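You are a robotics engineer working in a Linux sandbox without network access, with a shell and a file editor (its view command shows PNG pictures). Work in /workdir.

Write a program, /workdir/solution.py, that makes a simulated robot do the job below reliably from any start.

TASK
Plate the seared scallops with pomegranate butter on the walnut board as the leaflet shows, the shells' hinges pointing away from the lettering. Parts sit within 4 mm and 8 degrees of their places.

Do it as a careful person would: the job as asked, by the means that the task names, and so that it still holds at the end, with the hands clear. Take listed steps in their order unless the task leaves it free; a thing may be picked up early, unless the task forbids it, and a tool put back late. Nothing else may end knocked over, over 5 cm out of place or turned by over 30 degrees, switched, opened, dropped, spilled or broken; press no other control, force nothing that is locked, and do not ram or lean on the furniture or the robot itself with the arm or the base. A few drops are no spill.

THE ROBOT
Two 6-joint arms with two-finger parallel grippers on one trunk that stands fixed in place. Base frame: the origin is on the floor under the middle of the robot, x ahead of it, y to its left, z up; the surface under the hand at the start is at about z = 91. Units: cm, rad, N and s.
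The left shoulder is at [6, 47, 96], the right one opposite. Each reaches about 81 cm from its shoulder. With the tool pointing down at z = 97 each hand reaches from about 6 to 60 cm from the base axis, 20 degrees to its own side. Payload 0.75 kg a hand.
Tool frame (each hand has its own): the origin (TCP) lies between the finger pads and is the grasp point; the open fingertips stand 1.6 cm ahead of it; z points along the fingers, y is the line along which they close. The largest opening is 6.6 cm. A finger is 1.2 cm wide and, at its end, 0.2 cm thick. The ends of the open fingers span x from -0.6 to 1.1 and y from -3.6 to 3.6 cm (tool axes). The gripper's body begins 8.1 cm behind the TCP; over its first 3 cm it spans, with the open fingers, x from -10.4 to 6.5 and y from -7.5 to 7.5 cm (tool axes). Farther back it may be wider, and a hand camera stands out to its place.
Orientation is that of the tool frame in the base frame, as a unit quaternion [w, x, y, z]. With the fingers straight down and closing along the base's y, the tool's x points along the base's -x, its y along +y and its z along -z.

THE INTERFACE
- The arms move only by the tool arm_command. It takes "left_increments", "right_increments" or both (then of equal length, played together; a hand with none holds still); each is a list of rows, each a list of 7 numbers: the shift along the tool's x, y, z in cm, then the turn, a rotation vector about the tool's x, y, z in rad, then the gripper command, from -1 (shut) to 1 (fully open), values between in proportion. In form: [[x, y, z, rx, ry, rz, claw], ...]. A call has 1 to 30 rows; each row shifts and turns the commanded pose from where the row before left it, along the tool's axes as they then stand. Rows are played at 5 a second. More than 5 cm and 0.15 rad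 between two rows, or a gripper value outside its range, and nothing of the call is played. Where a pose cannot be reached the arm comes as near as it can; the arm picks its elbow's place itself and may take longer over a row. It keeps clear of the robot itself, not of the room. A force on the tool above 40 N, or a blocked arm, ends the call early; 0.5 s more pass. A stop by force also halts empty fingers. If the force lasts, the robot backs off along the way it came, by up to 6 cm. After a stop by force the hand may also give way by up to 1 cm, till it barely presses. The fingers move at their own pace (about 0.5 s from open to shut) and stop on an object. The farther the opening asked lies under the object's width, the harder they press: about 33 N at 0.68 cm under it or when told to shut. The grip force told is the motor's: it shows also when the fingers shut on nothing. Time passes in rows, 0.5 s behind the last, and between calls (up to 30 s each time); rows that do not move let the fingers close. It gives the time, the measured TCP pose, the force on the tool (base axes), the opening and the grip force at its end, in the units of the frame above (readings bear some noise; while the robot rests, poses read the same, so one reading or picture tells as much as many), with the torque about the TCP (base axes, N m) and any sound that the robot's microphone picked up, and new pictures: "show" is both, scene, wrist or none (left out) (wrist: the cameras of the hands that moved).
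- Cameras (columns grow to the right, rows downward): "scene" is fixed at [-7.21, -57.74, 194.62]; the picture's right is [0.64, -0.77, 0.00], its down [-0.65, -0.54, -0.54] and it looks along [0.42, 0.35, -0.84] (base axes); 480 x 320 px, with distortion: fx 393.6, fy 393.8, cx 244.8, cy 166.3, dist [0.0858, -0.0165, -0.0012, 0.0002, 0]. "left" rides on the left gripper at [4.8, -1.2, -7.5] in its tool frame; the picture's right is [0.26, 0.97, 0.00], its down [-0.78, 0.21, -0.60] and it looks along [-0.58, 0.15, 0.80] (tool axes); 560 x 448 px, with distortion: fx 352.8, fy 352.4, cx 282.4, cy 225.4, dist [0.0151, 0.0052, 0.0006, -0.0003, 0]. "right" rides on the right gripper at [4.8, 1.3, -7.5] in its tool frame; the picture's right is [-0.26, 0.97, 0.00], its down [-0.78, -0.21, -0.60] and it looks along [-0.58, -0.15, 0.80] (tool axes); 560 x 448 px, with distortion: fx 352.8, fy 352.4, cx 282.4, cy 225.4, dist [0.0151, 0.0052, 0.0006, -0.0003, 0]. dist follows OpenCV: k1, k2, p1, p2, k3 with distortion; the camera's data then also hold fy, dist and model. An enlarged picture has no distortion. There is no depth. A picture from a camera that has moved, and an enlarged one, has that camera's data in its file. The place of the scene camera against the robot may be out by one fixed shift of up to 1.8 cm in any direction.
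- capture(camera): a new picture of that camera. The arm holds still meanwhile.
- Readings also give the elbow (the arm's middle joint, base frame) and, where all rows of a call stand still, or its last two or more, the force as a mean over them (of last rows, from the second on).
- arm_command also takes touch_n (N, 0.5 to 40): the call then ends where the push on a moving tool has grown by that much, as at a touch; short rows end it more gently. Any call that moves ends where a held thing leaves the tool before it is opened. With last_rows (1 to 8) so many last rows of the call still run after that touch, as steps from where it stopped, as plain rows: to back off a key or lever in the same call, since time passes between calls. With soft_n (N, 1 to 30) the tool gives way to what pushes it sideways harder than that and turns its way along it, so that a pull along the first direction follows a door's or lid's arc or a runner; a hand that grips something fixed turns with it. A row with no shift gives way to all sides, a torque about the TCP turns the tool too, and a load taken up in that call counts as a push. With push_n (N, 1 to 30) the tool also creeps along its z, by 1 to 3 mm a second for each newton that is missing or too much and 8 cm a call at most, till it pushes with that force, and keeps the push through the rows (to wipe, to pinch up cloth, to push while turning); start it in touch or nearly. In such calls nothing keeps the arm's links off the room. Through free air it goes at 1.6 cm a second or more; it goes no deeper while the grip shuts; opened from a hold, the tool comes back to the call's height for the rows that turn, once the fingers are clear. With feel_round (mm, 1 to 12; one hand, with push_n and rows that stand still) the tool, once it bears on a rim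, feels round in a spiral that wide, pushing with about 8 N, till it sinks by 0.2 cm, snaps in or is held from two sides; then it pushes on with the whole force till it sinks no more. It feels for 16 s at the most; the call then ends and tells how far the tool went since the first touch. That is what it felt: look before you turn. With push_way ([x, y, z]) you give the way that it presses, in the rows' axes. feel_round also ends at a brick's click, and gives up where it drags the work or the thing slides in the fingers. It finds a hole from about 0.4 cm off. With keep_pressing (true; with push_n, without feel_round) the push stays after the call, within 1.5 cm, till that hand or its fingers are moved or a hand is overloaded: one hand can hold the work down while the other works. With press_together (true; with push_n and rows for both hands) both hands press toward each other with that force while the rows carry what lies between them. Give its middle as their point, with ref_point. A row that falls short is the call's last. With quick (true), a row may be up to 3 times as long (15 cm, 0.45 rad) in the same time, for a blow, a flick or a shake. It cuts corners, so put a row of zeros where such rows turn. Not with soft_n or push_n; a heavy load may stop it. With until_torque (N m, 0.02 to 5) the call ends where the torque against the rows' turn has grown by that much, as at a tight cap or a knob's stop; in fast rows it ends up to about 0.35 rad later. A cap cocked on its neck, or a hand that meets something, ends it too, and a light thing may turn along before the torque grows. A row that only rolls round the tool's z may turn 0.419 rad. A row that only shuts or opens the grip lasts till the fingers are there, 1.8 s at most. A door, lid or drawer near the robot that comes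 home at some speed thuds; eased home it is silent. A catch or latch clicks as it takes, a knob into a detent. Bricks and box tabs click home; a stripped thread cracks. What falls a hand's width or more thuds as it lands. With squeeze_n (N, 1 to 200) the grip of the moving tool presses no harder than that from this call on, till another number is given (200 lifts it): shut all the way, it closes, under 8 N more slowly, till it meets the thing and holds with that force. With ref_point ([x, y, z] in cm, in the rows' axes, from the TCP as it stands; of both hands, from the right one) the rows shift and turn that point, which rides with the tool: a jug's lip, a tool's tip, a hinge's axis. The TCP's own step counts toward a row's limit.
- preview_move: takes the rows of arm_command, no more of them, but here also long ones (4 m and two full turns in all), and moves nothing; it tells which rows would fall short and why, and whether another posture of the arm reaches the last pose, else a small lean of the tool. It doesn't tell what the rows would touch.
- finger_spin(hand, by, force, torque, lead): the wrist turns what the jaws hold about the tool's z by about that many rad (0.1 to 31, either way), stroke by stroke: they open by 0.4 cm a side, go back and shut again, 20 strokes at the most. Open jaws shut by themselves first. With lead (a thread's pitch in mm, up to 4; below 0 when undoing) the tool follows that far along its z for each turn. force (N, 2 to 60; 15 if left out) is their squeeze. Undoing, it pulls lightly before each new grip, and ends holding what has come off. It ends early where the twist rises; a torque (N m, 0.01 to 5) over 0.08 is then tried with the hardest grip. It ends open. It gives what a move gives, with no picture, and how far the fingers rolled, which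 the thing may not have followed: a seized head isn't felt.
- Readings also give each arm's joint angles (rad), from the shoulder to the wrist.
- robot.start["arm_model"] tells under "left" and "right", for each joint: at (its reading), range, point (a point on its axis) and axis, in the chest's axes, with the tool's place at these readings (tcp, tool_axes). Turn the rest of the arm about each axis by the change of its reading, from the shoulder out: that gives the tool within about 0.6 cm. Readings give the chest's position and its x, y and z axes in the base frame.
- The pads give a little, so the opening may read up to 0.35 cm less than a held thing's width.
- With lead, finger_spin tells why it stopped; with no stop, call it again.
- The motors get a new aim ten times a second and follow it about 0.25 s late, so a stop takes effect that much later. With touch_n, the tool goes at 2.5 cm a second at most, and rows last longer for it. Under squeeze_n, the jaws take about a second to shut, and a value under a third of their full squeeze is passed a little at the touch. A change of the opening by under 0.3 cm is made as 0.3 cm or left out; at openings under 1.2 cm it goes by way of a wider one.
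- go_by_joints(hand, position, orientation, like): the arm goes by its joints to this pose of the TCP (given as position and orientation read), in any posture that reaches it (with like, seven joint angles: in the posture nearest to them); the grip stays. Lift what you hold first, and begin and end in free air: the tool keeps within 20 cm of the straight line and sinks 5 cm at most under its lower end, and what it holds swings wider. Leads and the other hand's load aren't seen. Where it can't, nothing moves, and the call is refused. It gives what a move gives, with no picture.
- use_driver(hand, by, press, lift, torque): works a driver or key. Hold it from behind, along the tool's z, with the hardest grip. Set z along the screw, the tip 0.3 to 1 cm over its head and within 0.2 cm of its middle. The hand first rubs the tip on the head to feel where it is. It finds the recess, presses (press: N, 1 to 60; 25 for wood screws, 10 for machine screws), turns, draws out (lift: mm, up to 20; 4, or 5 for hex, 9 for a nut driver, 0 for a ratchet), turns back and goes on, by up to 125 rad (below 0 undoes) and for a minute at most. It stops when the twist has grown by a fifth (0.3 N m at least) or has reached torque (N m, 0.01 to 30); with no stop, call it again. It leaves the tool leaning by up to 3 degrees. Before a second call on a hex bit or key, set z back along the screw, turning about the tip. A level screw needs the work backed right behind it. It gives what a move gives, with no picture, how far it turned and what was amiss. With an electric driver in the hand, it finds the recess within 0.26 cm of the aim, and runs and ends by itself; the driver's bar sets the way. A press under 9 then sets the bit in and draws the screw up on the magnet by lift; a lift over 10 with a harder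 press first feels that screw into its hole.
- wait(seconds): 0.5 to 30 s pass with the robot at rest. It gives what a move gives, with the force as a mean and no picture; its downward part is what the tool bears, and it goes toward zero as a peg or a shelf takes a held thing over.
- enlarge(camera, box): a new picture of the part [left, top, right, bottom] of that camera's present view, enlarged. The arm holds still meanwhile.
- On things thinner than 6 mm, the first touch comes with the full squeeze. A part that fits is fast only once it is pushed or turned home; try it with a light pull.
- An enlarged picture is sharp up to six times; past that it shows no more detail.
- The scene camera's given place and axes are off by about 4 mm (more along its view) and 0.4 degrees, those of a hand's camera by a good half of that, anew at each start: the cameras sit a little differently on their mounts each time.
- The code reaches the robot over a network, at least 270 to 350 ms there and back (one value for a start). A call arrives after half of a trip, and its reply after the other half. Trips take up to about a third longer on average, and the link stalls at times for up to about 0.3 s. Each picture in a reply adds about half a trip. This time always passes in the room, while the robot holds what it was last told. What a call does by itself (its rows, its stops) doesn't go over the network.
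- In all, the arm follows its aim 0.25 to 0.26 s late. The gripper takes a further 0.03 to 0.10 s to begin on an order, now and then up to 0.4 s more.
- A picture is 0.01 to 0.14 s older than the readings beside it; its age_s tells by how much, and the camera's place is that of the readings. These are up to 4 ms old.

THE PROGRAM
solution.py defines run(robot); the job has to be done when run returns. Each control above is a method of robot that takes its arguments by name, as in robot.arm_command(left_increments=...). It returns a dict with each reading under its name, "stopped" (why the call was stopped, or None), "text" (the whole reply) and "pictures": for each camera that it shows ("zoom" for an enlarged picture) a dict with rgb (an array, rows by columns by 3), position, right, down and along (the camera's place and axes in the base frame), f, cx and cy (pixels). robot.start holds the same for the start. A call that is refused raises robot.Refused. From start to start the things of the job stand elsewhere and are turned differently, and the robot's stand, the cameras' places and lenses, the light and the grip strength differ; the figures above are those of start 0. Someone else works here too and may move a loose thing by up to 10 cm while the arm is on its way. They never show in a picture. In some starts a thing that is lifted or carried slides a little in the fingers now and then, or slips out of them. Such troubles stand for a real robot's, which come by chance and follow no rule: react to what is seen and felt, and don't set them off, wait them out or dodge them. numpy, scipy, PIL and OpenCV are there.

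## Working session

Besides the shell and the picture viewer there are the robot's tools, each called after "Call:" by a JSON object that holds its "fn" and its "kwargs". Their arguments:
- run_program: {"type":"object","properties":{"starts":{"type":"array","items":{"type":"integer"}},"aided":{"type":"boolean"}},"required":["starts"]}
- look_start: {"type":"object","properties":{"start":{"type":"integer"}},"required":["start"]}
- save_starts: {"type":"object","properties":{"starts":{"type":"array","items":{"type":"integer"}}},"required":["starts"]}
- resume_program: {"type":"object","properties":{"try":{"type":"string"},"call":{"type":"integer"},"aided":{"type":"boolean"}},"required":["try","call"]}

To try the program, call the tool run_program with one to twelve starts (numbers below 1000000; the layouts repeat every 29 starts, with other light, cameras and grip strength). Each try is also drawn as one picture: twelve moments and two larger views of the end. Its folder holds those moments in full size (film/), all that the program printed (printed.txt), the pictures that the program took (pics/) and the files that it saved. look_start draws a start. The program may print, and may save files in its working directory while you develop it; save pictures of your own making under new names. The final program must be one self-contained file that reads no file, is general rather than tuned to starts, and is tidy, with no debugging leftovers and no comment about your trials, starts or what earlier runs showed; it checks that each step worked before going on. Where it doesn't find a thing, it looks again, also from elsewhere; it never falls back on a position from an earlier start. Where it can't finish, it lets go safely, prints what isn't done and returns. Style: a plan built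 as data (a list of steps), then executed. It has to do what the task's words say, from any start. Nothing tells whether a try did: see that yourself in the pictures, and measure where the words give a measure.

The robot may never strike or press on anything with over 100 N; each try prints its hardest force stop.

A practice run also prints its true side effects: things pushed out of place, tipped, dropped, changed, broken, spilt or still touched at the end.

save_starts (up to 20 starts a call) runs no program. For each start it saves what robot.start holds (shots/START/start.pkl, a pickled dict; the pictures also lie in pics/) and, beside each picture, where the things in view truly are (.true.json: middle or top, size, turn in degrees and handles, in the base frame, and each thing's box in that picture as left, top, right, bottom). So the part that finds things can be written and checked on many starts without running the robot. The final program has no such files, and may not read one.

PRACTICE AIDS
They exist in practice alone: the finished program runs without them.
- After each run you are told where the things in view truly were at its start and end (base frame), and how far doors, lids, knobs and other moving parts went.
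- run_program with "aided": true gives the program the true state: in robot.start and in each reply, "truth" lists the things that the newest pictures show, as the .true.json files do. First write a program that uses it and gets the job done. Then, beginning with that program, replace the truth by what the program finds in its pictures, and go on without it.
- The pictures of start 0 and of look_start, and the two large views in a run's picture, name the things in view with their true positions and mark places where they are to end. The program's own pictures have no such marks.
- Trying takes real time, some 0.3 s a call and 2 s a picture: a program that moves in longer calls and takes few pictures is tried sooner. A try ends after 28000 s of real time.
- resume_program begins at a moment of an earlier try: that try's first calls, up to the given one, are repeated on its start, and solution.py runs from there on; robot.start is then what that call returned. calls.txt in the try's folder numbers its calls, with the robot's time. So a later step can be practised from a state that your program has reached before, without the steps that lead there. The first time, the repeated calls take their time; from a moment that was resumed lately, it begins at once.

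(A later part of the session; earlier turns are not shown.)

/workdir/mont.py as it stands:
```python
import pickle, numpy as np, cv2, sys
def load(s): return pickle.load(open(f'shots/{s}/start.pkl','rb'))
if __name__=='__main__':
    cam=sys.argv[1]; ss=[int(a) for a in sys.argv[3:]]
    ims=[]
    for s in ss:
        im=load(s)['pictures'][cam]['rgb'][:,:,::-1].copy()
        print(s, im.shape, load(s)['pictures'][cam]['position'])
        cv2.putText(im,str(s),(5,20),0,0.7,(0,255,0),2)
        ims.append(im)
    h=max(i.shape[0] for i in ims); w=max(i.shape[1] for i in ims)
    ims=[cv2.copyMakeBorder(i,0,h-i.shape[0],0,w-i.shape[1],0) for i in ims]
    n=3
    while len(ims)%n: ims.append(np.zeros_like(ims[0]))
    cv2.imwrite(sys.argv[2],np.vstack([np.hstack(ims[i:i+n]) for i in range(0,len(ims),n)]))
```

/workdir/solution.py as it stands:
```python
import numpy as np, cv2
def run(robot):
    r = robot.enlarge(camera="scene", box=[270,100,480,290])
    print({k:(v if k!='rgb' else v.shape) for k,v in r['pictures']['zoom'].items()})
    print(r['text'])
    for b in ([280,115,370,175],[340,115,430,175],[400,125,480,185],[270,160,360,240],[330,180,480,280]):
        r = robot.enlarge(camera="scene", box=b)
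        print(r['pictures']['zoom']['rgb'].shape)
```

```bash
cd /workdir; cat > truth.py <<'EOF'
import json,sys
def truth(s):
    out=[]
    for c in ['scene','left','right']:
        for t in json.load(open(f'shots/{s}/pics/000_{c}.true.json'))['things']:
            if not any(o['name']==t['name'] and o['centre']==t['centre'] for o in out): out.append(t)
    return out
if __name__=='__main__':
    import pickle
    for s in range(11,29):
        d=pickle.load(open(f'shots/{s}/start.pkl','rb'))
        print('==',s,d['left_position'],d['right_position'], d['pictures']['scene']['position'])
        T=truth(s)
        names=sorted(set(t['name'] for t in T))
        print('  '+'; '.join(n.split()[-1]+' '+' | '.join(f"{t['centre'][0]:.0f} {t['centre'][1]:.0f}"+(f" z{t['centre'][2]:.1f}" if 'pat' in n else '')+(f" y{t.get('yaw')}" if n.split()[-1] in('board','dish') else '')+(f" T{t['tilt']}" if t.get('tilt') else '') for t in T if t['name']==n) for n in names if 'jug' not in n and 'scallop' not in n))
EOF
python3 truth.py; python3 mont.py scene view/sc1.png 12 13 14 15 16 17 18 19 20 21 22 23 >/dev/null; grep -l -v yaw shots/*/pics/*.true.json; python3 - <<'EOF'
from truth import *
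for s in range(29):
    for t in truth(s):
        if 'yaw' not in t: print(s,t)
EOF
```

```text
== 11 [39.7, 46.97, 111.84] [30.5, -17.73, 112.42] [-53.66  98.24 223.73]
  slate 30 -14; leaflet 35 -54; half 28 -28; head 74 33; pat 44 -28 z91.6 | 29 -4 z91.6 | 31 -13 z92.3; cup 43 -22; dish 47 27 y-76.0 | 44 41 y5.0; tray 30 11; board 44 2 y-90.0
== 12 [27.07, 10.24, 112.41] [25.93, -12.73, 112.39] [-47.64 109.28 135.83]
  slate 40 -5; leaflet 50 -45; half 56 -13; pat 42 -6 z92.3 | 36 5 z91.6 | 50 -19 z91.6; cup 38 -18; dish 55 39 y-89.0 | 41 37 y-105.0 | 52 54 y-73.0; tray 40 19; board 54 12 y-94.0
== 13 [25.76, 13.2, 112.42] [27.63, -8.27, 112.35] [-22.06 -49.93 192.5 ]
  slate 30 -4; leaflet 41 -46; half 27 -19; pat 33 -2 z92.3 | 26 2 z91.6 | 44 -10 z91.6; cup 46 -17; dish 44 46 y-114.0 | 33 38 y85.0 | 42 61 y-35.0; tray 29 18; board 45 14 y-89.0
== 14 [26.65, 11.2, 112.42] [26.44, -11.7, 112.37] [-34.47  81.82 130.71]
  slate 36 1; leaflet 43 -40; half 43 -13; pat 33 -14 z91.6 | 38 -0 z92.3 | 35 -9 z92.0 T19; cup 51 -12; dish 52 42 y-72.0 | 37 44 y-131.0 | 40 60 y89.0; tray 36 24; board 50 16 y-91.0
== 15 [27.33, 9.4, 112.36] [31.12, -16.83, 112.4] [  3.89 -98.91 132.9 ]
  slate 33 -4; leaflet 45 -45; half 30 -25; pat 42 -18 z91.6 | 36 -16 z91.6 | 33 -4 z92.3; cup 50 -14; dish 52 39 y18.0 | 40 41 y-110.0 | 47 54 y-165.0; tray 35 18; board 48 10 y-92.0
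== 16 [30.81, 17.3, 112.47] [27.32, -9.23, 112.33] [-62.99 100.3  226.55]
  slate 31 0; leaflet 38 -40; half 36 -13; pat 26 9 z91.6 | 26 -5 z91.6 | 34 -6 z92.3; cup 44 -11; dish 46 41 y-85.0 | 31 53 y-119.0 | 46 52 y-85.0; tray 29 24; board 44 16 y-91.0
== 17 [25.83, 13.06, 112.43] [27.54, -8.67, 112.38] [-25.83  83.31 138.36]
  slate 40 -4; leaflet 50 -44; half 36 -23; pat 44 -6 z92.0 T21 | 36 5 z91.6 | 35 1 z91.6; cup 50 -16; dish 56 41 y-80.0 | 42 36 y170.0 | 54 56 y-33.0; tray 40 19; board 54 11 y-92.0
== 18 [27.01, 10.39, 112.47] [29.95, -18.84, 112.52] [-34.58 -82.46 210.04]
  slate 29 -9; leaflet 40 -49; half 39 -22; pat 27 -10 z92.3 | 32 -22 z91.6 | 24 10 z91.6; cup 47 -21; dish 44 30 y-82.0 | 33 35 y76.0 | 45 46 y-120.0; tray 31 13; board 44 4 y89.0
== 19 [27.82, 7.73, 112.33] [32.01, -26.93, 112.54] [-40.64  72.45 132.04]
  slate 36 -9; leaflet 45 -50; half 46 -23; pat 31 -4 z91.6 | 37 -23 z91.6 | 30 -29 z91.6; cup 53 -18; dish 52 36 y46.0 | 37 36 y-108.0 | 45 53 y14.0; tray 34 14; board 48 6 y-90.0
== 20 [31.11, 16.89, 112.39] [27.24, -9.53, 112.35] [-27.7  -64.86 219.92]
  slate 31 -1; leaflet 35 -40; half 43 -7; pat 37 -15 z91.6 | 25 -2 z91.6 | 35 4 z92.0 T21; cup 31 -15; dish 43 48 y65.0 | 30 45 y154.0; tray 31 23; box 71 14; board 45 18 y-91.0
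== 21 [28.09, 6.57, 112.38] [28.63, -20.7, 112.45] [-31.62  54.37 173.85]
  slate 30 -14; leaflet 40 -54; half 34 -28; pat 30 -5 z92.0 T22 | 28 -32 z91.6 | 25 -0 z91.6; cup 44 -24; dish 43 30 y-77.0 | 31 44 y172.0 | 46 46 y42.0; tray 30 9; board 44 2 y-94.0
== 22 [28.41, 5.32, 112.34] [32.35, -26.5, 112.47] [-20.71 -55.78 185.9 ]
  slate 36 -10; leaflet 45 -50; half 46 -25; pat 40 -23 z91.6 | 37 -5 z92.3 | 32 -30 z91.6; cup 48 -18; dish 45 34 y-93.0 | 35 37 y174.0 | 46 50 y-15.0; tray 34 17; board 49 5 y-94.0
== 23 [30.31, 28.8, 118.03] [30.11, -46.97, 115.71] [113.68 -52.53 169.19]
  slate 35 6; leaflet 41 -35; half 44 -4; pat 36 16 z91.6 | 39 7 z92.0 T21 | 32 1 z92.1 T33; cup 52 -5; dish 49 50 y-75.0 | 37 47 y-110.0 | 42 62 y-102.0; tray 36 29; crock 70 -45; board 50 21 y-91.0
== 24 [30.76, 17.46, 112.42] [26.76, -10.83, 112.41] [ -8.5  -64.59 174.71]
  slate 40 1; leaflet 49 -40; half 44 -13; pat 48 -6 z91.6 | 37 -13 z91.6 | 34 3 z91.6; cup 55 -10; dish 56 46 y-54.0 | 42 49 y56.0 | 42 66 y131.0; tray 40 25; board 55 16 y-92.0
== 25 [26.2, 12.35, 112.39] [27.23, -9.59, 112.33] [100.95  46.65 182.2 ]
  slate 34 -11; leaflet 39 -51; half 45 -24; pat 44 -16 z91.6 | 30 15 z91.6 | 31 -11 z92.1 T26; cup 53 -19; dish 50 32 y-85.0 | 36 32 y-117.0 | 40 45 y97.0; tray 36 13; board 49 7 y-92.0
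== 26 [27.74, 8.1, 112.33] [30.33, -18.11, 112.43] [-21.13 -60.74 179.2 ]
  slate 30 -4; leaflet 40 -45; half 40 -12; pat 34 3 z92.0 T24 | 26 -17 z91.6 | 32 -20 z91.6; cup 48 -18; dish 44 40 y-81.0 | 34 40 y-86.0 | 33 50 y-167.0; tray 28 19; board 44 12 y-90.0
== 27 [31.3, 27.77, 112.45] [28.52, -4.51, 112.32] [-25.54 -48.77 185.72]
  slate 30 1; leaflet 37 -40; half 31 -13; pat 30 -7 z92.3 | 24 22 z91.6 | 25 7 z91.6; cup 43 -10; dish 42 40 y-85.0 | 30 42 y-99.0 | 46 59 y-51.0; tray 30 24; board 43 15 y-88.0
== 28 [37.21, 36.81, 112.5] [30.04, -47.07, 115.71] [-45.12 -77.24 201.17]
  leaflet 40 -40; half 36 -12; head 74 48; pat 26 35 z92.1 T31 | 40 -5 z91.6 | 29 -14 z91.6; cup 47 -12; head 74 41; dish 42 46 y-157.0 | 31 49 y-7.0 | 43 60 y-170.0; tray 29 23; board 43 19 y-88.0
11 {'name': 'pepper mill head', 'centre': [73.9, 32.8, 107.5], 'handles': [[73.9, 32.8, 107.7]], 'moves': 'turns', 'axis': [0.0, 0.0, 1.0], 'pivot': [73.9, 32.8, 106.9], 'now': -0.0, 'shut_open': [0.0, 360.0], 'box': [107, 147, 124, 166]}
28 {'name': 'salt mill head', 'centre': [74.1, 41.2, 107.5], 'handles': [[74.1, 41.2, 107.7]], 'moves': 'turns', 'axis': [0.0, 0.0, 1.0], 'pivot': [74.1, 41.2, 106.9], 'now': 0.0, 'shut_open': [0.0, 360.0], 'box': [236, 47, 250, 65]}
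28 {'name': 'pepper mill head', 'centre': [73.9, 47.8, 107.5], 'handles': [[73.9, 47.8, 107.7]], 'moves': 'turns', 'axis': [0.0, 0.0, 1.0], 'pivot': [73.9, 47.8, 106.9], 'now': -0.0, 'shut_open': [0.0, 360.0], 'box': [225, 42, 238, 60]}
```

View /workdir/view/sc1.png

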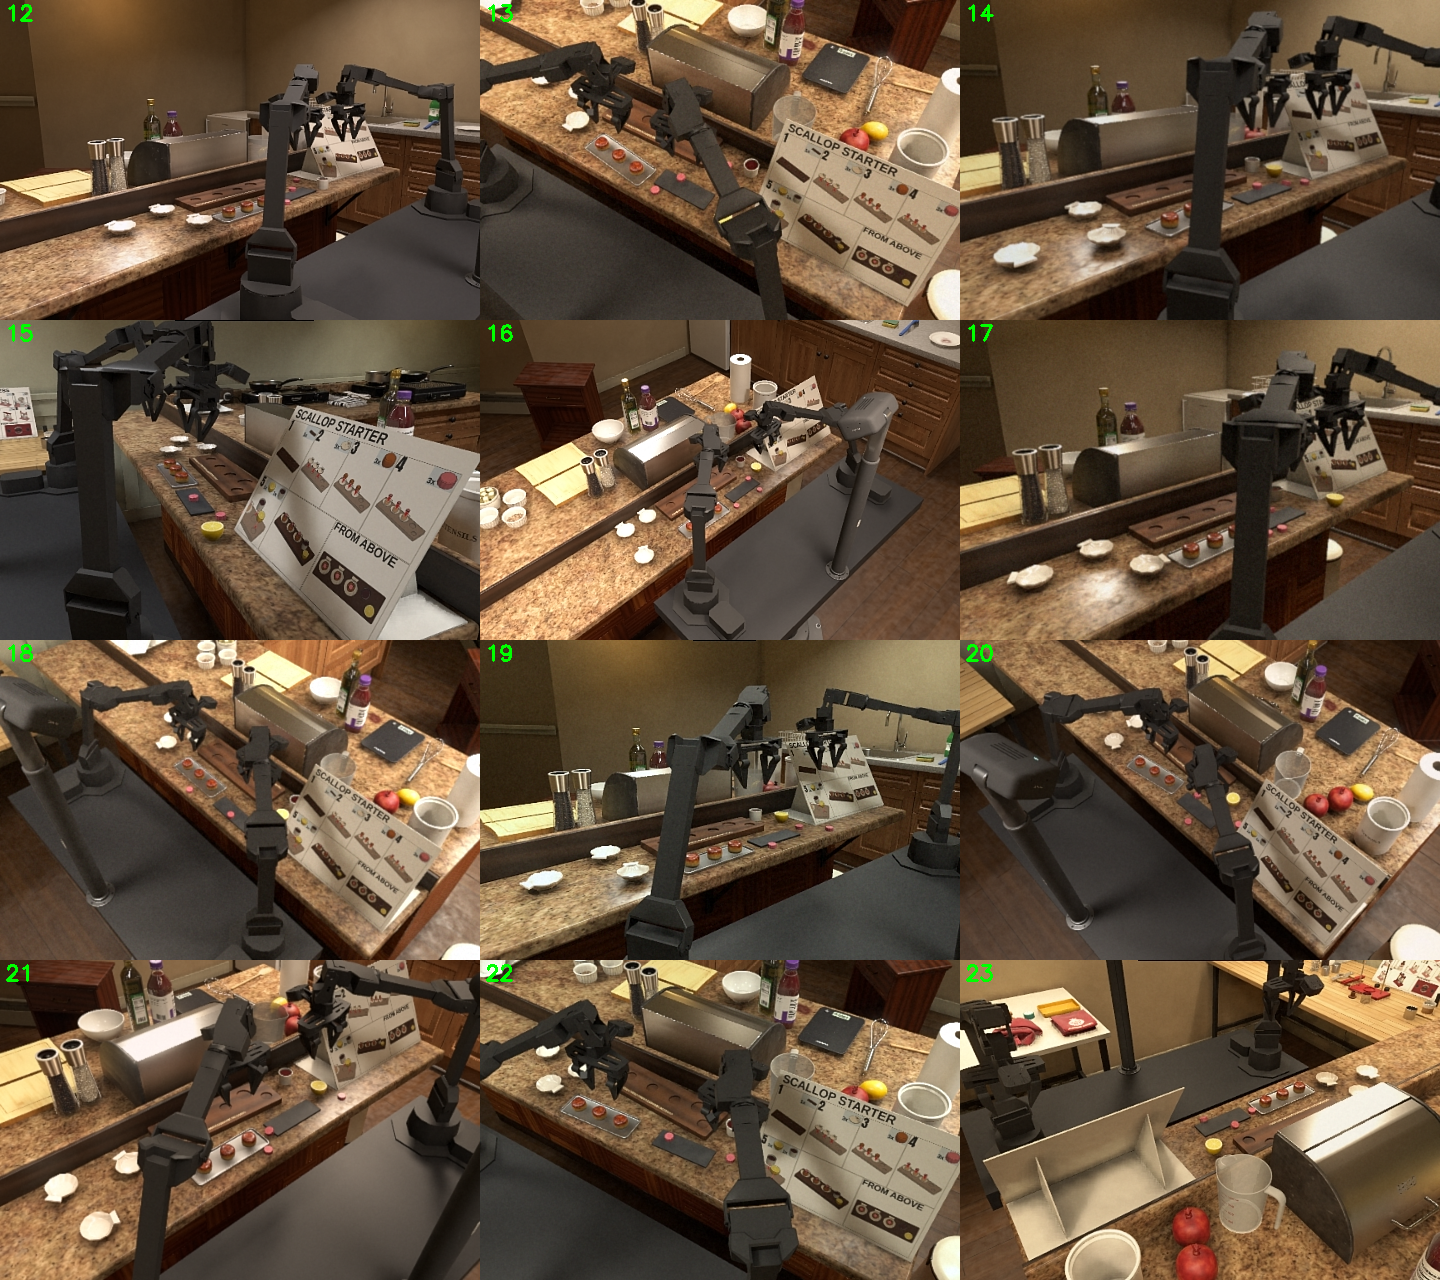

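```bash
cd /workdir; cat > devlib.py <<'EOF'
import numpy as np, cv2, pickle, time
from scipy.spatial.transform import Rotation as Rot
def q2R(q): return Rot.from_quat([q[1],q[2],q[3],q[0]]).as_matrix()
def toolR(yaw, tilt=0.0):
    """yaw: heading of tool -x (deg); tilt: fingers lean toward heading"""
    return (Rot.from_euler('z',yaw,degrees=True)*Rot.from_euler('y',-tilt,degrees=True)).as_matrix()@np.diag([-1.,1,-1])
class Dev:
    def __init__(s,robot):
        s.r=robot; s.log=[('start',None,robot.start)]; s.last=robot.start
        s.cmd={h:(np.array(robot.start[h+'_position']),q2R(robot.start[h+'_orientation'])) for h in('left','right')}
        s.claw={'left':1.0,'right':1.0}
    def call(s,name,**k):
        r=getattr(s.r,name)(**k); s.log.append((name,k,r))
        if 'left_position' in r: s.last=r
        return r
    def meas(s,h): return np.array(s.last[h+'_position']),q2R(s.last[h+'_orientation'])
    def move(s,h,p,R=None,claw=None,step=3.0,rstep=0.12,hold=0,show=None,frm='cmd',**kw):
        p0,R0=s.cmd[h] if frm=='cmd' else s.meas(h)
        p=np.array(p,float); R=R0 if R is None else R
        if claw is not None: s.claw[h]=claw
        rv=Rot.from_matrix(R0.T@R).as_rotvec()
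        n=int(max(1,np.ceil(np.linalg.norm(p-p0)/step),np.ceil(np.linalg.norm(rv)/rstep)))
        rows=[];Rk=R0
        for i in range(n):
            rows.append(list(Rk.T@(p-p0)/n)+list(rv/n)+[s.claw[h]])
            Rk=Rk@Rot.from_rotvec(rv/n).as_matrix()
        rows+=[[0]*6+[s.claw[h]]]*hold
        rows=[[float(a) for a in r] for r in rows]
        while rows:
            k={h+'_increments':rows[:30],**kw}; rows=rows[30:]
            if show and not rows: k['show']=show
            r=s.call('arm_command',**k)
        s.cmd[h]=(p,R)
        pm,Rm=s.meas(h)
        print(h,'cmd',np.round(p,2),'err',np.round(pm-p,2),'rot',np.round(Rot.from_matrix(Rm@R.T).as_rotvec(degrees=True),2),'F',r[h+'_wrist_force'],'w',r[h+'_width'],'t',r['clock'],r['stopped'])
        return r
    def save(s,name='log.pkl'): pickle.dump(s.log,open(name,'wb'))
EOF
cat > e1.py <<'EOF'
def run(robot):
    import os; print(os.getcwd(), os.listdir('.'))
    d=Dev(robot); t0=time.time()
    print(robot.start.keys())
    h='left'
    p,R=d.meas(h)
    r=d.move(h,p,R); print(r['text'])
    d.move(h,p,R)
    d.move(h,p+[0,0,3],R)
    d.move(h,p+[0,0,3],R,hold=3)
    r=d.move(h,[33,30,112],toolR(0),show='wrist'); print(r['text']); print(r.keys())
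    d.move(h,[33,30,112],toolR(0),hold=3)
    d.move(h,[33,45,112],toolR(0),hold=2,show='wrist')
    d.move(h,[40,45,112],toolR(0,-20),hold=2,show='wrist')
    d.move(h,[36.7,37.3,104],toolR(0,-15),hold=2,show='wrist')
    d.move(h,[36.7,37.3,98],toolR(0,0),hold=2,show='wrist')
    d.move(h,[36.7,37.3,98],toolR(-60,15),hold=2,show='wrist')
    d.move(h,[36.7,37.3,98],toolR(-90,30),hold=2,show='wrist')
    d.move(h,[33,37.3,97],toolR(0,30),hold=2,show='wrist')
    d.move(h,[46,22,108],toolR(-20,0),hold=2,show='wrist')
    d.move(h,[44,8,108],toolR(-30,0),hold=2,show='wrist')
    d.move(h,[44,15,100],toolR(-30,15),hold=2,show='wrist')
    d.move(h,[34,13,100],toolR(-45,0),hold=2,show='wrist')
    d.move(h,[34,13,112],toolR(-45,0),hold=2)
    print(time.time()-t0)
    d.save()
EOF
cat devlib.py e1.py > solution.py
```

```text
(no output)
```

Call:
{"fn": "run_program", "kwargs": {"starts": [0], "aided": true}}

```text
start 0: the program ran to its end; ended at 40 s after 18 calls; force stops 0; side effects: none; picture: runs/005_start0/film.png
truly, at the start (base frame, cm): walnut serving board middle [48.7, 5.3, 92.0], turned -87.0 degrees; shell dish middle [51.9, 35.9, 92.2], turned -80.0 degrees; seared king scallop middle [33.7, 20.2, 92.7], turned -87.0 degrees; pomegranate butter pat middle [33.2, -14.0, 92.0], turned -77.0 degrees; shell dish middle [36.7, 37.3, 92.2], turned -83.0 degrees; seared king scallop middle [34.0, 13.0, 92.7], turned -17.0 degrees; pomegranate butter pat middle [32.0, -7.6, 91.6], turned -159.0 degrees; shell dish middle [50.6, 55.4, 92.2], turned 99.0 degrees; seared king scallop middle [34.4, 5.9, 92.7], turned 53.0 degrees; pomegranate butter pat middle [44.4, -23.2, 91.6], turned -120.0 degrees; pomegranate jelly cup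 middle [50.3, -22.0, 92.8], turned -106.0 degrees; lemon half middle [35.2, -22.1, 92.5], turned -179.0 degrees; steel resting tray middle [34.0, 13.0, 91.4], turned -87.0 degrees; butter slate middle [36.6, -9.0, 91.3], turned -85.0 degrees; leaflet middle [43.5, -49.9, 104.3], turned -89.0 degrees; measuring jug middle [67.5, -26.0, 98.2], turned 20.0 degrees
truly, at the end (base frame, cm): walnut serving board middle [48.7, 5.3, 92.0], turned -87.0 degrees; shell dish middle [51.9, 35.9, 92.2], turned -80.0 degrees; seared king scallop middle [33.7, 20.2, 92.7], turned -87.0 degrees; pomegranate butter pat middle [33.2, -14.0, 92.0], turned -77.0 degrees; shell dish middle [36.7, 37.3, 92.2], turned -83.0 degrees; seared king scallop middle [34.0, 13.0, 92.7], turned -17.0 degrees; pomegranate butter pat middle [32.0, -7.6, 91.6], turned -159.0 degrees; shell dish middle [50.6, 55.4, 92.2], turned 99.0 degrees; seared king scallop middle [34.4, 5.9, 92.7], turned 53.0 degrees; pomegranate butter pat middle [44.4, -23.2, 91.6], turned -120.0 degrees; pomegranate jelly cup middle [50.3, -22.0, 92.8], turned -106.0 degrees; lemon half middle [35.2, -22.1, 92.5], turned -179.0 degrees; steel resting tray middle [34.0, 13.0, 91.4], turned -87.0 degrees; butter slate middle [36.6, -9.0, 91.3], turned -85.0 degrees; leaflet middle [43.5, -49.9, 104.3], turned -89.0 degrees; measuring jug middle [67.5, -26.0, 98.2], turned 20.0 degrees
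truly, parts that move: pepper mill head turns from 0 (shut) to 360 (open) degrees: -0 at the start, -0 to -0 on the way, -0 at the end; salt mill head turns from 0 (shut) to 360 (open) degrees: 0 at the start, 0 to 0 on the way, 0 at the end; steel roll-top box lid turns from 0 (shut) to 78 (open) degrees: -0 at the start, -0 to -0 on the way, -0 at the end
t_grasp_force: 0.1
left_joint angles: [0.553, -0.124, 0.0, 1.555, 0.009, 1.716, 0.56]
left_elbow: [7.9, 45.8, 126.51]
right_position: [28.49, -21.05, 115.92]
right_orientation: [-0.003, 0.0, 1.0, -0.005]
right_wrist_force: [1.8, 0.3, 1.0]
right_moment: [-0.02, 0.09, 0.04]
right_width: 6.59
right_grasp_force: 0.1
right_joint angles: [0.857, 0.01, 0.0, 1.222, 0.0, 1.922, 0.855]
right_elbow: [10.1, -42.29, 125.91]
left joints allow a turn about the tool's z of: [3.491, -2.443]
chest position: [0.01, -0.01, 96.0]
chest axes: [[1.0, 0.0, 0.0], [0.0, 1.0, 0.0], [0.0, 0.0, 1.0]]
dict_keys(['stopped', 'text', 'clock', 'left_position', 'left_orientation', 'left_wrist_force', 'left_moment', 'left_width', 'left_grasp_force', 'left_joint angles', 'left_elbow', 'right_position', 'right_orientation', 'right_wrist_force', 'right_moment', 'right_width', 'right_grasp_force', 'right_joint angles', 'right_elbow', "left joints allow a turn about the tool's z of", 'chest position', 'chest axes', 'truth', 'pictures'])
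left cmd [ 33.  30. 112.] err [-0.06  0.1  -1.35] rot [-0.34  0.46  0.34] F [7.5, -4.9, 5.7] w 6.59 t 9.4 None
left cmd [ 33.  45. 112.] err [ 0.15  0.3  -1.31] rot [-1.03  0.23  0.34] F [8.4, 0.6, 4.8] w 6.59 t 11.7 None
left cmd [ 40.  45. 112.] err [-0.08  0.32 -1.33] rot [-1.02  0.17  0.18] F [-11.4, 0.1, -7.4] w 6.59 t 13.8 None
left cmd [ 36.7  37.3 104. ] err [ 0.08  0.06 -1.5 ] rot [-0.68  0.87  0.09] F [11.2, -2.7, 3.0] w 6.59 t 16.1 None
left cmd [36.7 37.3 98. ] err [-0.04  0.   -1.19] rot [-1.03  0.57  0.11] F [9.0, -2.3, 1.8] w 6.59 t 18.2 None
left cmd [36.7 37.3 98. ] err [-0.03 -0.04 -1.21] rot [-0.55  0.59 -0.01] F [9.4, -0.9, 1.3] w 6.59 t 21.5 None
left cmd [36.7 37.3 98. ] err [-0.45 -0.12 -1.23] rot [-0.9   0.23 -0.06] F [-7.9, -0.6, -1.9] w 6.59 t 23.9 None
left cmd [33.  37.3 97. ] err [-0.2   0.02 -1.  ] rot [-1.11 -0.02  0.18] F [-2.4, 3.2, -0.5] w 6.59 t 28.2 None
left cmd [ 46.  22. 108.] err [-0.08  0.29 -1.01] rot [-0.56  0.1   0.55] F [-13.2, 7.9, -7.6] w 6.59 t 31.2 None
left cmd [ 44.   8. 108.] err [ 0.6   4.27 -0.7 ] rot [-0.63  0.29  2.93] F [-7.0, 6.5, -2.9] w 6.59 t 33.0 None
left cmd [ 44.  15. 100.] err [ 0.16  4.1  -1.52] rot [-0.17  0.99  3.11] F [10.6, -8.9, 1.7] w 6.59 t 35.5 None
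left cmd [ 34.  13. 100.] err [ 0.37  3.62 -1.35] rot [-0.23  0.34  3.06] F [6.8, -6.5, -0.5] w 6.59 t 37.8 None
left cmd [ 34.  13. 112.] err [ 0.08  4.06 -0.87] rot [-0.57  0.11  3.06] F [-8.2, 8.1, -7.7] w 6.59 t 40.1 None
13.036805629730225
```

```bash
cd /workdir; head -c 2500 runs/005_start0/printed.txt; ls runs/005_start0 runs/005_start0/pics; cat > grid.py <<'EOF'
import cv2,glob,numpy as np,sys
def grid(ims,out,n=3,scale=1.0,labels=None):
    ims=[cv2.resize(i,None,fx=scale,fy=scale,interpolation=cv2.INTER_AREA) if scale!=1 else i.copy() for i in ims]
    for k,i in enumerate(ims):
        cv2.putText(i,str(labels[k] if labels else k),(4,16),0,0.55,(0,255,0),2)
    h=max(i.shape[0] for i in ims); w=max(i.shape[1] for i in ims)
    ims=[cv2.copyMakeBorder(i,0,h-i.shape[0],0,w-i.shape[1],0) for i in ims]
    while len(ims)%n: ims.append(np.zeros_like(ims[0]))
    cv2.imwrite(out,np.vstack([np.hstack(ims[i:i+n]) for i in range(0,len(ims),n)]))
if __name__=='__main__':
    fs=sys.argv[4:]
    grid([cv2.imread(f) for f in fs],sys.argv[1],int(sys.argv[2]),float(sys.argv[3]),[f.split('/')[-1][:-4] for f in fs])
EOF
python3 grid.py view/a.png 3 1 $(ls runs/005_start0/pics/*left.png | tail -n +2 | head -9)
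```

```text
/workdir/runs/005_start0 ['.link', 'solution.py', 'printed.txt', 'pics']
dict_keys(['stopped', 'text', 'clock', 'left_position', 'left_orientation', 'left_wrist_force', 'left_moment', 'left_width', 'left_grasp_force', 'left_joint angles', 'left_elbow', 'right_position', 'right_orientation', 'right_wrist_force', 'right_moment', 'right_width', 'right_grasp_force', 'right_joint angles', 'right_elbow', 'chest position', 'chest axes', 'truth', 'pictures', 'arm_model'])
left cmd [ 28.16   6.31 112.32] err [0.01 0.02 0.  ] rot [0. 0. 0.] F [-2.6, 3.9, -3.6] w 6.59 t 0.9 None
clock: 0.9
left_position: [28.17, 6.33, 112.32]
left_orientation: [-0.005, 0.003, 1.0, 0.007]
left_wrist_force: [-2.6, 3.9, -3.6]
left_mean force: [-1.82, 3.75, -3.25]
left_moment: [-0.29, -0.04, -0.08]
left_width: 6.59
left_grasp_force: 0.0
left_joint angles: [1.072, 0.496, 0.0, 0.637, 0.002, 2.026, 1.066]
left_elbow: [15.3, 29.89, 119.6]
right_position: [28.49, -21.06, 115.93]
right_orientation: [-0.003, 0.0, 1.0, -0.004]
right_wrist_force: [0.6, 0.9, 1.2]
right_mean force: [1.12, 0.95, 1.69]
right_moment: [-0.04, 0.12, 0.02]
right_width: 6.59
right_grasp_force: 0.0
right_joint angles: [0.857, 0.01, 0.0, 1.222, 0.0, 1.922, 0.855]
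right_elbow: [10.1, -42.29, 125.91]
left joints allow a turn about the tool's z of: [4.014, -1.92]
chest position: [0.01, -0.01, 96.0]
chest axes: [[1.0, 0.0, 0.0], [0.0, 1.0, 0.0], [0.0, 0.0, 1.0]]
left cmd [ 28.16   6.31 112.32] err [0.   0.02 0.  ] rot [0. 0. 0.] F [-1.9, 2.7, -3.4] w 6.59 t 2.0 None
left cmd [ 28.16   6.31 115.32] err [-0.1   0.14 -0.65] rot [-0.57 -0.23  0.  ] F [-6.0, 13.6, -9.4] w 6.59 t 3.1 None
left cmd [ 28.16   6.31 115.32] err [-0.1   0.16 -0.6 ] rot [-0.57 -0.23  0.  ] F [-7.0, 12.1, -8.8] w 6.59 t 4.9 None
left cmd [ 33.  30. 112.] err [ 0.02  0.08 -1.29] rot [-0.34  0.46  0.34] F [8.0, -5.5, 5.8] w 6.59 t 7.6 None
clock: 7.6
left_position: [33.02, 30.08, 110.71]
left_orientation: [-0.004, -0.003, 1.0, -0.003]
left_wrist_force: [8.0, -5.5, 5.8]
left_moment: [0.24, 0.18, 0.03]
left_width: 6.59
left_grasp_force: 0.1
left_joint angles: [0.553, -0.124, 0.0, 1.555, 0.009, 1.716, 0.56]
left_elbow: [7.9, 45.8, 126.51]
right_position: [28.49, -21.05, 115.92]
right_orientation: [-0.003, 0.0, 1.0, -0.005]
right_wrist_force: [1.8, 0.3, 1.0]
right_moment: [-0.02, 0.09, 0.04]
right_width: 6.59
right_grasp_force: 0.1
right_joint angles: [0.857, 0.01, 0.0, 1.222, 0.0, 1.922, 0.855]
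right_elbow: [10.1, -42.29, 125.91]
left joints allow a turn about truns/005_start0:
calls.txt
film
film.png
log.pkl
pics
printed.txt
solution.py

runs/005_start0/pics:
000_left.json
000_left.png
000_right.json
000_right.png
000_scene.json
000_scene.png
005_left.json
005_left.png
008_left.json
008_left.png
009_left.json
009_left.png
011_left.json
011_left.png
012_left.json
012_left.png
013_left.json
013_left.png
015_left.json
015_left.png
016_left.json
016_left.png
018_left.json
018_left.png
019_left.json
019_left.png
020_left.json
020_left.png
022_left.json
022_left.png
```

View /workdir/view/a.png

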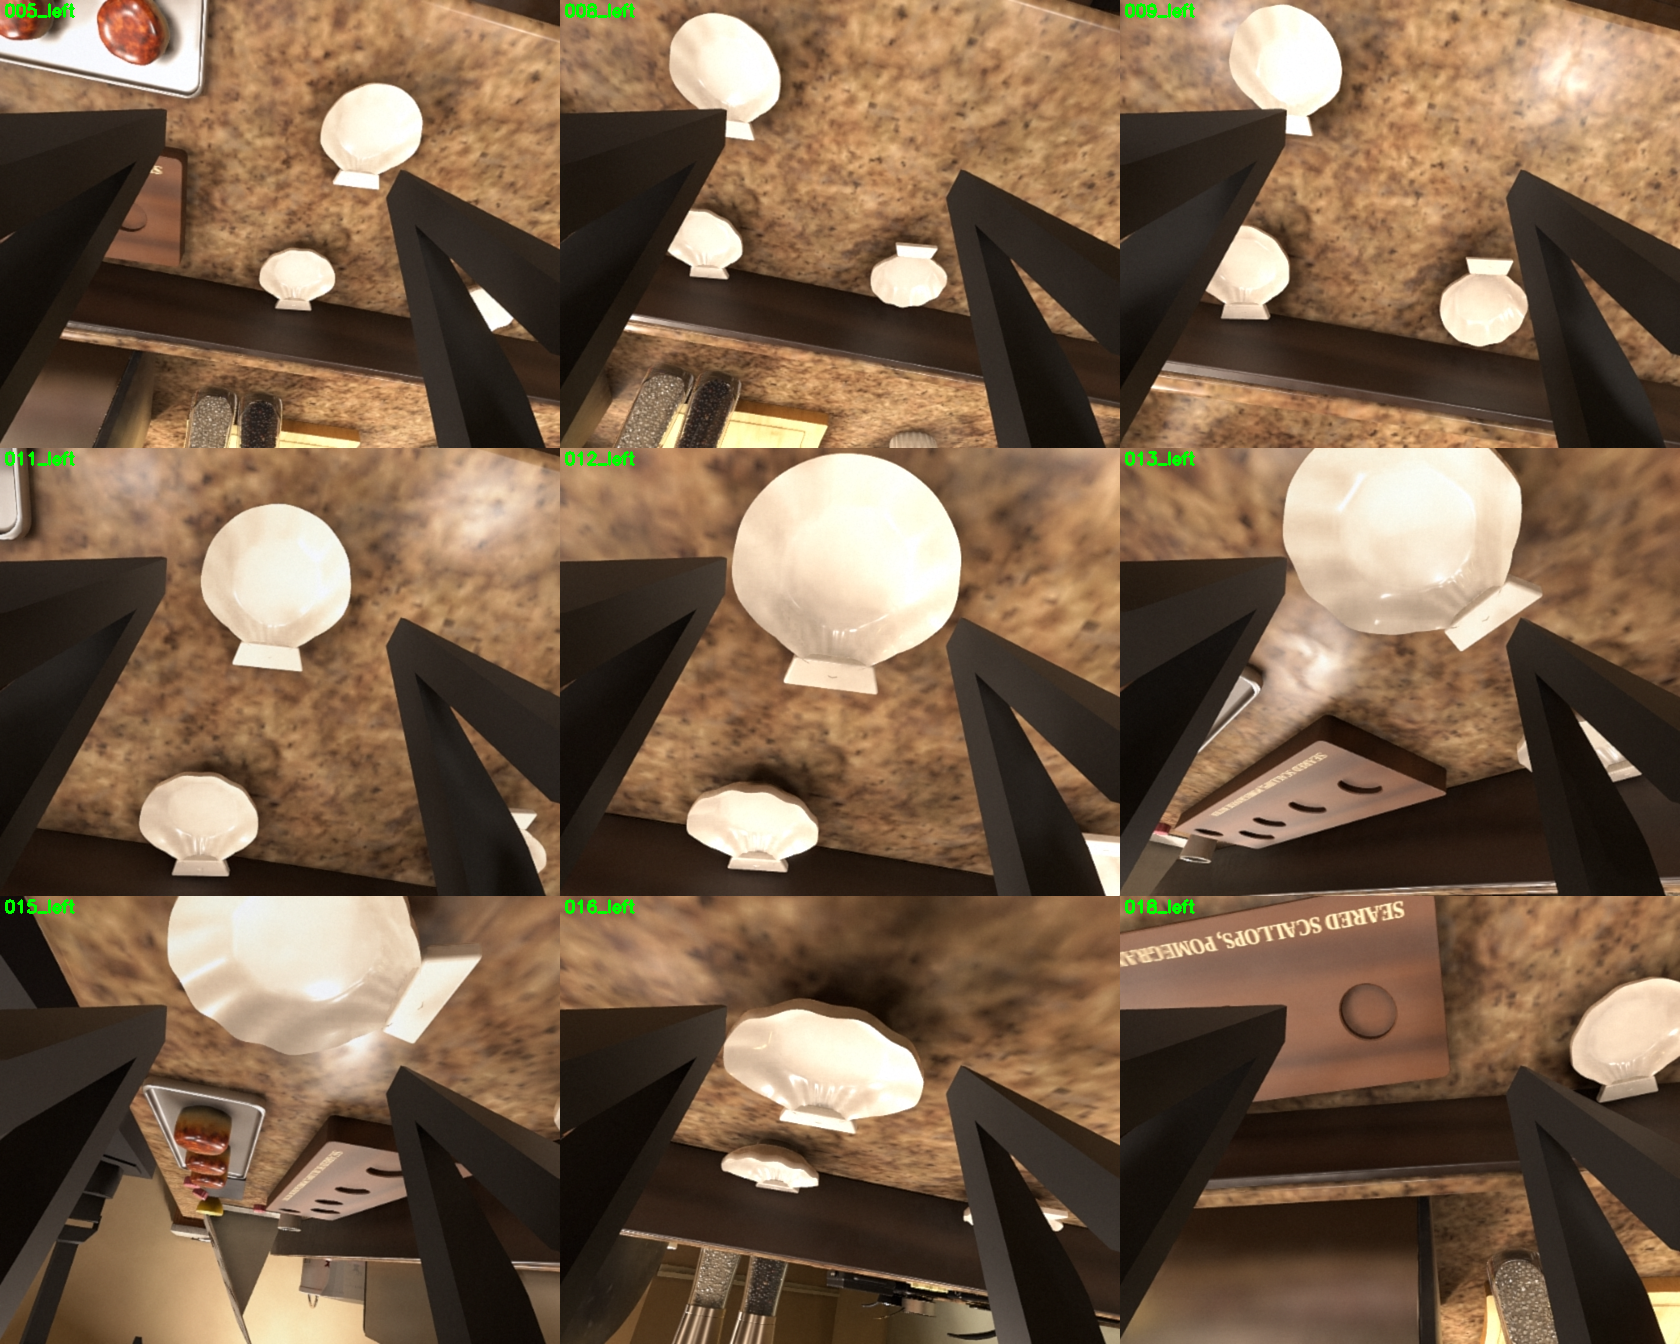

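```bash
cd /workdir; cat >> devlib.py <<'EOF'
def Rz(a): c,s=np.cos(a),np.sin(a); return np.array([[c,-s,0],[s,c,0],[0,0,1.]])
def Ry(a): c,s=np.cos(a),np.sin(a); return np.array([[c,0,s],[0,1.,0],[-s,0,c]])
SH={'left':np.array([6,47,96.]),'right':np.array([6,-47,96.])}
L1,L2,L3,OFF=np.hypot(30,6),30.0,20.0,np.arctan2(6,30)
def ik(h,p,R):
    w=np.array(p)-L3*R[:,2]-SH[h]; D=np.linalg.norm(w)
    if D>L1+L2: return None,D
    hd=np.arctan2(w[1],w[0]); r=np.hypot(w[0],w[1])
    a=np.arccos((L1**2+D**2-L2**2)/(2*L1*D)); b=np.arccos((D**2-L1**2-L2**2)/(2*L1*L2))
    q1=np.arctan2(r,w[2])-a-OFF; q3=b+OFF
    M=(Rz(hd)@Ry(q1+q3)).T@R
    q5=np.arccos(M[2,2]); q4=np.arctan2(M[1,2],M[0,2]); q6=np.arctan2(M[2,1],-M[2,0])
    return np.array([hd,q1,q3,q4,q5,q6]),D
def fk(h,q):
    A=Rz(q[0]); w=SH[h]+A@Ry(q[1]+OFF)@[0,0,L1]+A@Ry(q[1]+q[2])@[0,0,L2]
    R=A@Ry(q[1]+q[2])@Rz(q[3])@Ry(q[4])@Rz(q[5])
    return w+L3*R[:,2],R
def ok(h,p,R):
    q,D=ik(h,p,R)
    return q is not None and D<59.3 and q[4]<2.15 and abs(q[5])<3.0 and q[1]>-1.7
EOF
python3 - <<'EOF'
from devlib import *
L=pickle.load(open('runs/005_start0/log.pkl','rb'))
np.set_printoptions(precision=3,suppress=True)
for n,k,r in L[::3]:
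    for h in('left','right'):
        q,D=ik(h,r[h+'_position'],q2R(r[h+'_orientation']))
        print(h,q,np.array(r[h+'_joint angles'])[[0,1,3,4,5,6]],round(D,1))
print(L[5][2]['truth'])
print(L[5][2]['pictures']['left']['position'])
EOF
cat > e2.py <<'EOF'
def run(robot):
    d=Dev(robot); rng=np.random.default_rng(1)
    d.move('right',[22,-25,120],toolR(30))
    for h in ('left','right'):
        n=0
        if h=='right':
            d.move('left',[28,45,116],toolR(0))
        while n<45:
            if h=='left': p=[rng.uniform(28,48),rng.uniform(-5,50),rng.choice([101,104,108,112,116])]
            else: p=[rng.uniform(26,46),rng.uniform(-15,12),rng.choice([101,104,108,112,116])]
            hd=np.degrees(np.arctan2(p[1]-SH[h][1],p[0]-6))
            R=toolR(hd*0.6+rng.uniform(-60,60),rng.uniform(-20,20))
            if not ok(h,p,R): continue
            n+=1
            d.move(h,p,R,hold=2,show='wrist')
    d.save()
EOF
cat devlib.py e2.py > solution.py
```

```text
left [-1.071  0.495  0.637 -0.002  2.027 -1.066] [1.072 0.496 0.637 0.003 2.026 1.066] 59.1
right [0.856 0.009 1.223 0.001 1.921 0.857] [0.857 0.01  1.22  0.002 1.922 0.855] 52.8
left [-1.071  0.583  0.389 -0.004  2.176 -1.067] [1.072 0.579 0.398 0.005 2.169 1.066] 60.3
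right [ 0.858  0.009  1.222 -0.002  1.922  0.857] [0.857 0.01  1.222 0.    1.922 0.855] 52.8
left [-0.554 -0.127  1.559 -0.009  1.713 -0.562] [ 0.553 -0.124  1.557  0.01   1.714  0.56 ] 47.1
right [ 0.858  0.009  1.223 -0.002  1.921  0.857] [0.857 0.01  1.222 0.    1.922 0.855] 52.8
left [-0.254  0.057  1.643 -0.081  1.707 -0.254] [0.253 0.059 1.642 0.082 1.707 0.253] 45.4
right [ 0.858  0.009  1.223 -0.002  1.921  0.857] [ 0.857  0.01   1.222 -0.002  1.922  0.855] 52.8
left [ 0.015 -0.097  2.098 -0.579  1.216  1.813] [-0.014 -0.096  2.098  0.579  1.215 -1.813] 35.2
right [ 0.858  0.009  1.223 -0.002  1.921  0.857] [ 0.859  0.01   1.222 -0.002  1.922  0.857] 52.8
left [-0.728  0.797  0.264 -0.013  2.076 -0.262] [0.728 0.791 0.278 0.012 2.068 0.26 ] 60.6
right [ 0.859  0.009  1.223 -0.002  1.921  0.856] [ 0.859  0.01   1.222 -0.002  1.922  0.857] 52.8
left [-0.813  0.196  1.144 -0.008  1.796 -0.083] [0.813 0.197 1.143 0.009 1.796 0.082] 53.9
right [ 0.859  0.009  1.223 -0.002  1.921  0.856] [ 0.859  0.01   1.222 -0.002  1.922  0.857] 52.8
[{'name': 'walnut serving board', 'centre': [48.7, 5.3, 92.0], 'size': [38.0, 11.5, 2.0], 'yaw': -87.0, 'tilt': 0, 'foot_top_z': [91.0, 93.0]}, {'name': 'shell dish', 'centre': [51.9, 35.9, 92.2], 'size': [7.3, 7.9, 2.4], 'yaw': -80.0, 'tilt': 0, 'foot_top_z': [91.0, 93.4]}, {'name': 'seared king scallop', 'centre': [33.7, 20.2, 92.7], 'size': [3.9, 3.8, 2.6], 'yaw': -87.0, 'tilt': 0, 'foot_top_z': [91.4, 94.0]}, {'name': 'pomegranate butter pat', 'centre': [33.2, -14.0, 92.0], 'size': [2.4, 2.4, 1.2], 'yaw': -77.0, 'tilt': 22, 'foot_top_z': [90.9, 93.1]}, {'name': 'shell dish', 'centre': [36.7, 37.3, 92.2], 'size': [7.3, 7.9, 2.4], 'yaw': -83.0, 'tilt': 0, 'foot_top_z': [91.0, 93.4]}, {'name': 'seared king scallop', 'centre': [34.0, 13.0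, 92.7], 'size': [3.9, 3.8, 2.6], 'yaw': -17.0, 'tilt': 0, 'foot_top_z': [91.4, 94.0]}, {'name': 'pomegranate butter pat', 'centre': [32.0, -7.6, 91.6], 'size': [2.4, 2.4, 1.2], 'yaw': -159.0, 'tilt': 0, 'foot_top_z': [91.0, 92.2]}, {'name': 'shell dish', 'centre': [50.6, 55.4, 92.2], 'size': [7.3, 7.9, 2.4], 'yaw': 99.0, 'tilt': 0, 'foot_top_z': [91.0, 93.4]}, {'name': 'seared king scallop', 'centre': [34.4, 5.9, 92.7], 'size': [3.9, 3.8, 2.6], 'yaw': 53.0, 'tilt': 0, 'foot_top_z': [91.4, 94.0]}, {'name': 'pomegranate butter pat', 'centre': [44.4, -23.2, 91.6], 'size': [2.4, 2.4, 1.2], 'yaw': -120.0, 'tilt': 0, 'foot_top_z': [91.0, 92.2]}, {'name': 'pomegranate jelly cup', 'centre': [50.3, -22.0, 92.8], 'size': [4.4, 4.4, 3.7], 'yaw': -106.0, 'tilt': 0, 'foot_top_z': [91.0, 94.7]}, {'name': 'lemon half', 'centre': [35.2, -22.1, 92.5], 'size': [4.7, 4.7, 3.0], 'yaw': -179.0, 'tilt': 0, 'foot_top_z': [91.0, 94.0]}, {'name': 'steel resting tray', 'centre': [34.0, 13.0, 91.4], 'size': [23.0, 8.0, 0.9], 'yaw': -87.0, 'tilt': 0, 'foot_top_z': [91.0, 91.9]}, {'name': 'butter slate', 'centre': [36.6, -9.0, 91.3], 'size': [17.0, 6.0, 0.7], 'yaw': -85.0, 'tilt': 0, 'foot_top_z': [91.0, 91.7]}, {'name': 'leaflet', 'centre': [43.5, -49.9, 104.3], 'size': [42.0, 19.3, 26.5], 'yaw': -89.0, 'tilt': 0, 'foot_top_z': [91.0, 117.5]}, {'name': 'measuring jug', 'centre': [67.5, -26.0, 98.2], 'size': [17.3, 12.0, 14.5], 'yaw': 20.0, 'tilt': 0, 'foot_top_z': [91.0, 105.5], 'handles': [[75.0, -23.3, 99.0]]}]
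[ 28.28  28.93 118.21]
```

Call:
{"fn": "run_program", "kwargs": {"starts": [0], "aided": true}}

```text
start 0: the program ran to its end; ended at 286 s after 92 calls; force stops 0; side effects: none; picture: runs/006_start0/film.png
truly, at the start (base frame, cm): walnut serving board middle [48.7, 5.3, 92.0], turned -87.0 degrees; shell dish middle [51.9, 35.9, 92.2], turned -80.0 degrees; seared king scallop middle [33.7, 20.2, 92.7], turned -87.0 degrees; pomegranate butter pat middle [33.2, -14.0, 92.0], turned -77.0 degrees; shell dish middle [36.7, 37.3, 92.2], turned -83.0 degrees; seared king scallop middle [34.0, 13.0, 92.7], turned -17.0 degrees; pomegranate butter pat middle [32.0, -7.6, 91.6], turned -159.0 degrees; shell dish middle [50.6, 55.4, 92.2], turned 99.0 degrees; seared king scallop middle [34.4, 5.9, 92.7], turned 53.0 degrees; pomegranate butter pat middle [44.4, -23.2, 91.6], turned -120.0 degrees; pomegranate jelly cup middle [50.3, -22.0, 92.8], turned -106.0 degrees; lemon half middle [35.2, -22.1, 92.5], turned -179.0 degrees; steel resting tray middle [34.0, 13.0, 91.4], turned -87.0 degrees; butter slate middle [36.6, -9.0, 91.3], turned -85.0 degrees; leaflet middle [43.5, -49.9, 104.3], turned -89.0 degrees; measuring jug middle [67.5, -26.0, 98.2], turned 20.0 degrees
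truly, at the end (base frame, cm): walnut serving board middle [48.7, 5.3, 92.0], turned -87.0 degrees; shell dish middle [51.9, 35.9, 92.2], turned -80.0 degrees; seared king scallop middle [33.7, 20.2, 92.7], turned -87.0 degrees; pomegranate butter pat middle [33.2, -14.0, 92.0], turned -77.0 degrees; shell dish middle [36.7, 37.3, 92.2], turned -83.0 degrees; seared king scallop middle [34.0, 13.0, 92.7], turned -17.0 degrees; pomegranate butter pat middle [32.0, -7.6, 91.6], turned -159.0 degrees; shell dish middle [50.6, 55.4, 92.2], turned 99.0 degrees; seared king scallop middle [34.4, 5.9, 92.7], turned 53.0 degrees; pomegranate butter pat middle [44.4, -23.2, 91.6], turned -120.0 degrees; pomegranate jelly cup middle [50.3, -22.0, 92.8], turned -106.0 degrees; lemon half middle [35.2, -22.1, 92.5], turned -179.0 degrees; butter slate middle [36.6, -9.0, 91.3], turned -85.0 degrees; steel resting tray middle [34.0, 13.0, 91.4], turned -87.0 degrees; measuring jug middle [67.5, -26.0, 98.2], turned 20.0 degrees; leaflet middle [43.5, -49.9, 104.3], turned -89.0 degrees
truly, parts that move: pepper mill head turns from 0 (shut) to 360 (open) degrees: -0 at the start, -0 to -0 on the way, -0 at the end; salt mill head turns from 0 (shut) to 360 (open) degrees: 0 at the start, 0 to 0 on the way, 0 at the end; steel roll-top box lid turns from 0 (shut) to 78 (open) degrees: -0 at the start, -0 to -0 on the way, -0 at the end
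0.14 -0.71] rot [-1.04  0.38  0.07] F [9.0, 11.3, 2.1] w 6.59 t 224.1 None
right cmd [ 31.7   -8.84 112.  ] err [ 0.1   0.17 -0.56] rot [-0.73  0.46  0.15] F [-2.1, -2.7, -5.7] w 6.59 t 226.5 None
right cmd [ 43.37  -5.99 101.  ] err [-0.09 -0.06  0.06] rot [-0.29 -0.13  0.5 ] F [-9.9, -12.4, -4.0] w 6.59 t 229.7 None
right cmd [ 29.36 -12.97 104.  ] err [ 0.42  0.04 -0.44] rot [-0.61 -0.06 -0.15] F [7.0, 8.6, 1.6] w 6.59 t 233.4 None
right cmd [ 41.04 -11.17 108.  ] err [-0.25  0.11  0.26] rot [-0.13 -0.09  0.47] F [-5.9, -6.5, -3.1] w 6.59 t 236.1 None
right cmd [ 42.42  -8.6  101.  ] err [ 0.03 -0.06  0.49] rot [ 0.09 -0.19 -0.34] F [-5.7, -5.9, -1.7] w 6.59 t 238.2 None
right cmd [ 33.94  -9.31 108.  ] err [-0.02  0.26 -0.98] rot [-1.    0.6   0.39] F [2.6, 3.5, -3.5] w 6.59 t 240.4 None
right cmd [ 26.78 -11.39 101.  ] err [0.24 0.22 0.56] rot [ 0.31 -0.82 -0.37] F [0.5, -0.6, 2.6] w 6.59 t 242.9 None
right cmd [ 26.11  -1.19 112.  ] err [-0.19  0.1   0.06] rot [-0.26 -0.54 -0.02] F [-6.6, -13.7, -9.0] w 6.59 t 245.5 None
right cmd [ 26.68 -10.11 116.  ] err [ 0.12  0.32 -0.56] rot [-0.86  0.07  0.43] F [11.3, 14.2, 11.3] w 6.59 t 249.8 None
right cmd [ 36.38  -8.18 104.  ] err [ 0.06  0.03 -0.47] rot [-0.58  0.33 -0.08] F [6.4, 10.3, 3.5] w 6.59 t 252.4 None
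right cmd [ 29.02  -9.59 104.  ] err [ 0.08 -0.12 -0.13] rot [-0.37 -0.22 -0.09] F [-3.8, -6.6, -4.1] w 6.59 t 255.5 None
right cmd [ 30.89  -9.13 101.  ] err [-0.1   0.04  0.5 ] rot [ 0.3  -0.6   0.56] F [-0.7, -1.7, 2.2] w 6.59 t 258.3 None
right cmd [ 32.12 -13.95 104.  ] err [ 0.06  0.26 -0.55] rot [-0.79  0.29 -0.05] F [8.4, 11.7, 4.1] w 6.59 t 261.4 None
right cmd [ 41.63 -11.79 104.  ] err [-0.04  0.15 -0.41] rot [-0.43  0.27  0.13] F [6.7, 7.2, 3.4] w 6.59 t 264.7 None
right cmd [ 41.73 -13.52 104.  ] err [-0.13 -0.01  0.18] rot [ 0.19 -0.25 -0.  ] F [-10.0, -7.5, -4.7] w 6.59 t 267.8 None
right cmd [ 36.24  -5.02 104.  ] err [ 0.08 -0.04  0.29] rot [-0.11 -0.45  0.36] F [-9.9, -13.5, -6.5] w 6.59 t 271.7 None
right cmd [ 31.07  -8.86 104.  ] err [ 0.1   0.12 -0.53] rot [-0.74  0.3   0.13] F [6.3, 9.3, 1.6] w 6.59 t 276.4 None
right cmd [ 26.68 -13.75 112.  ] err [-0.01 -0.14 -0.05] rot [-0.29 -0.22  0.4 ] F [-2.4, -6.3, -5.9] w 6.59 t 280.6 None
right cmd [ 34.47  -9.49 108.  ] err [-0.12 -0.12  0.31] rot [-0.15 -0.12  0.16] F [-4.9, -6.4, -2.3] w 6.59 t 282.9 None
right cmd [ 39.12 -13.9  104.  ] err [ 0.12 -0.06  0.26] rot [ 0.19 -0.52  0.2 ] F [-11.5, -10.9, -6.6] w 6.59 t 285.2 None
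```

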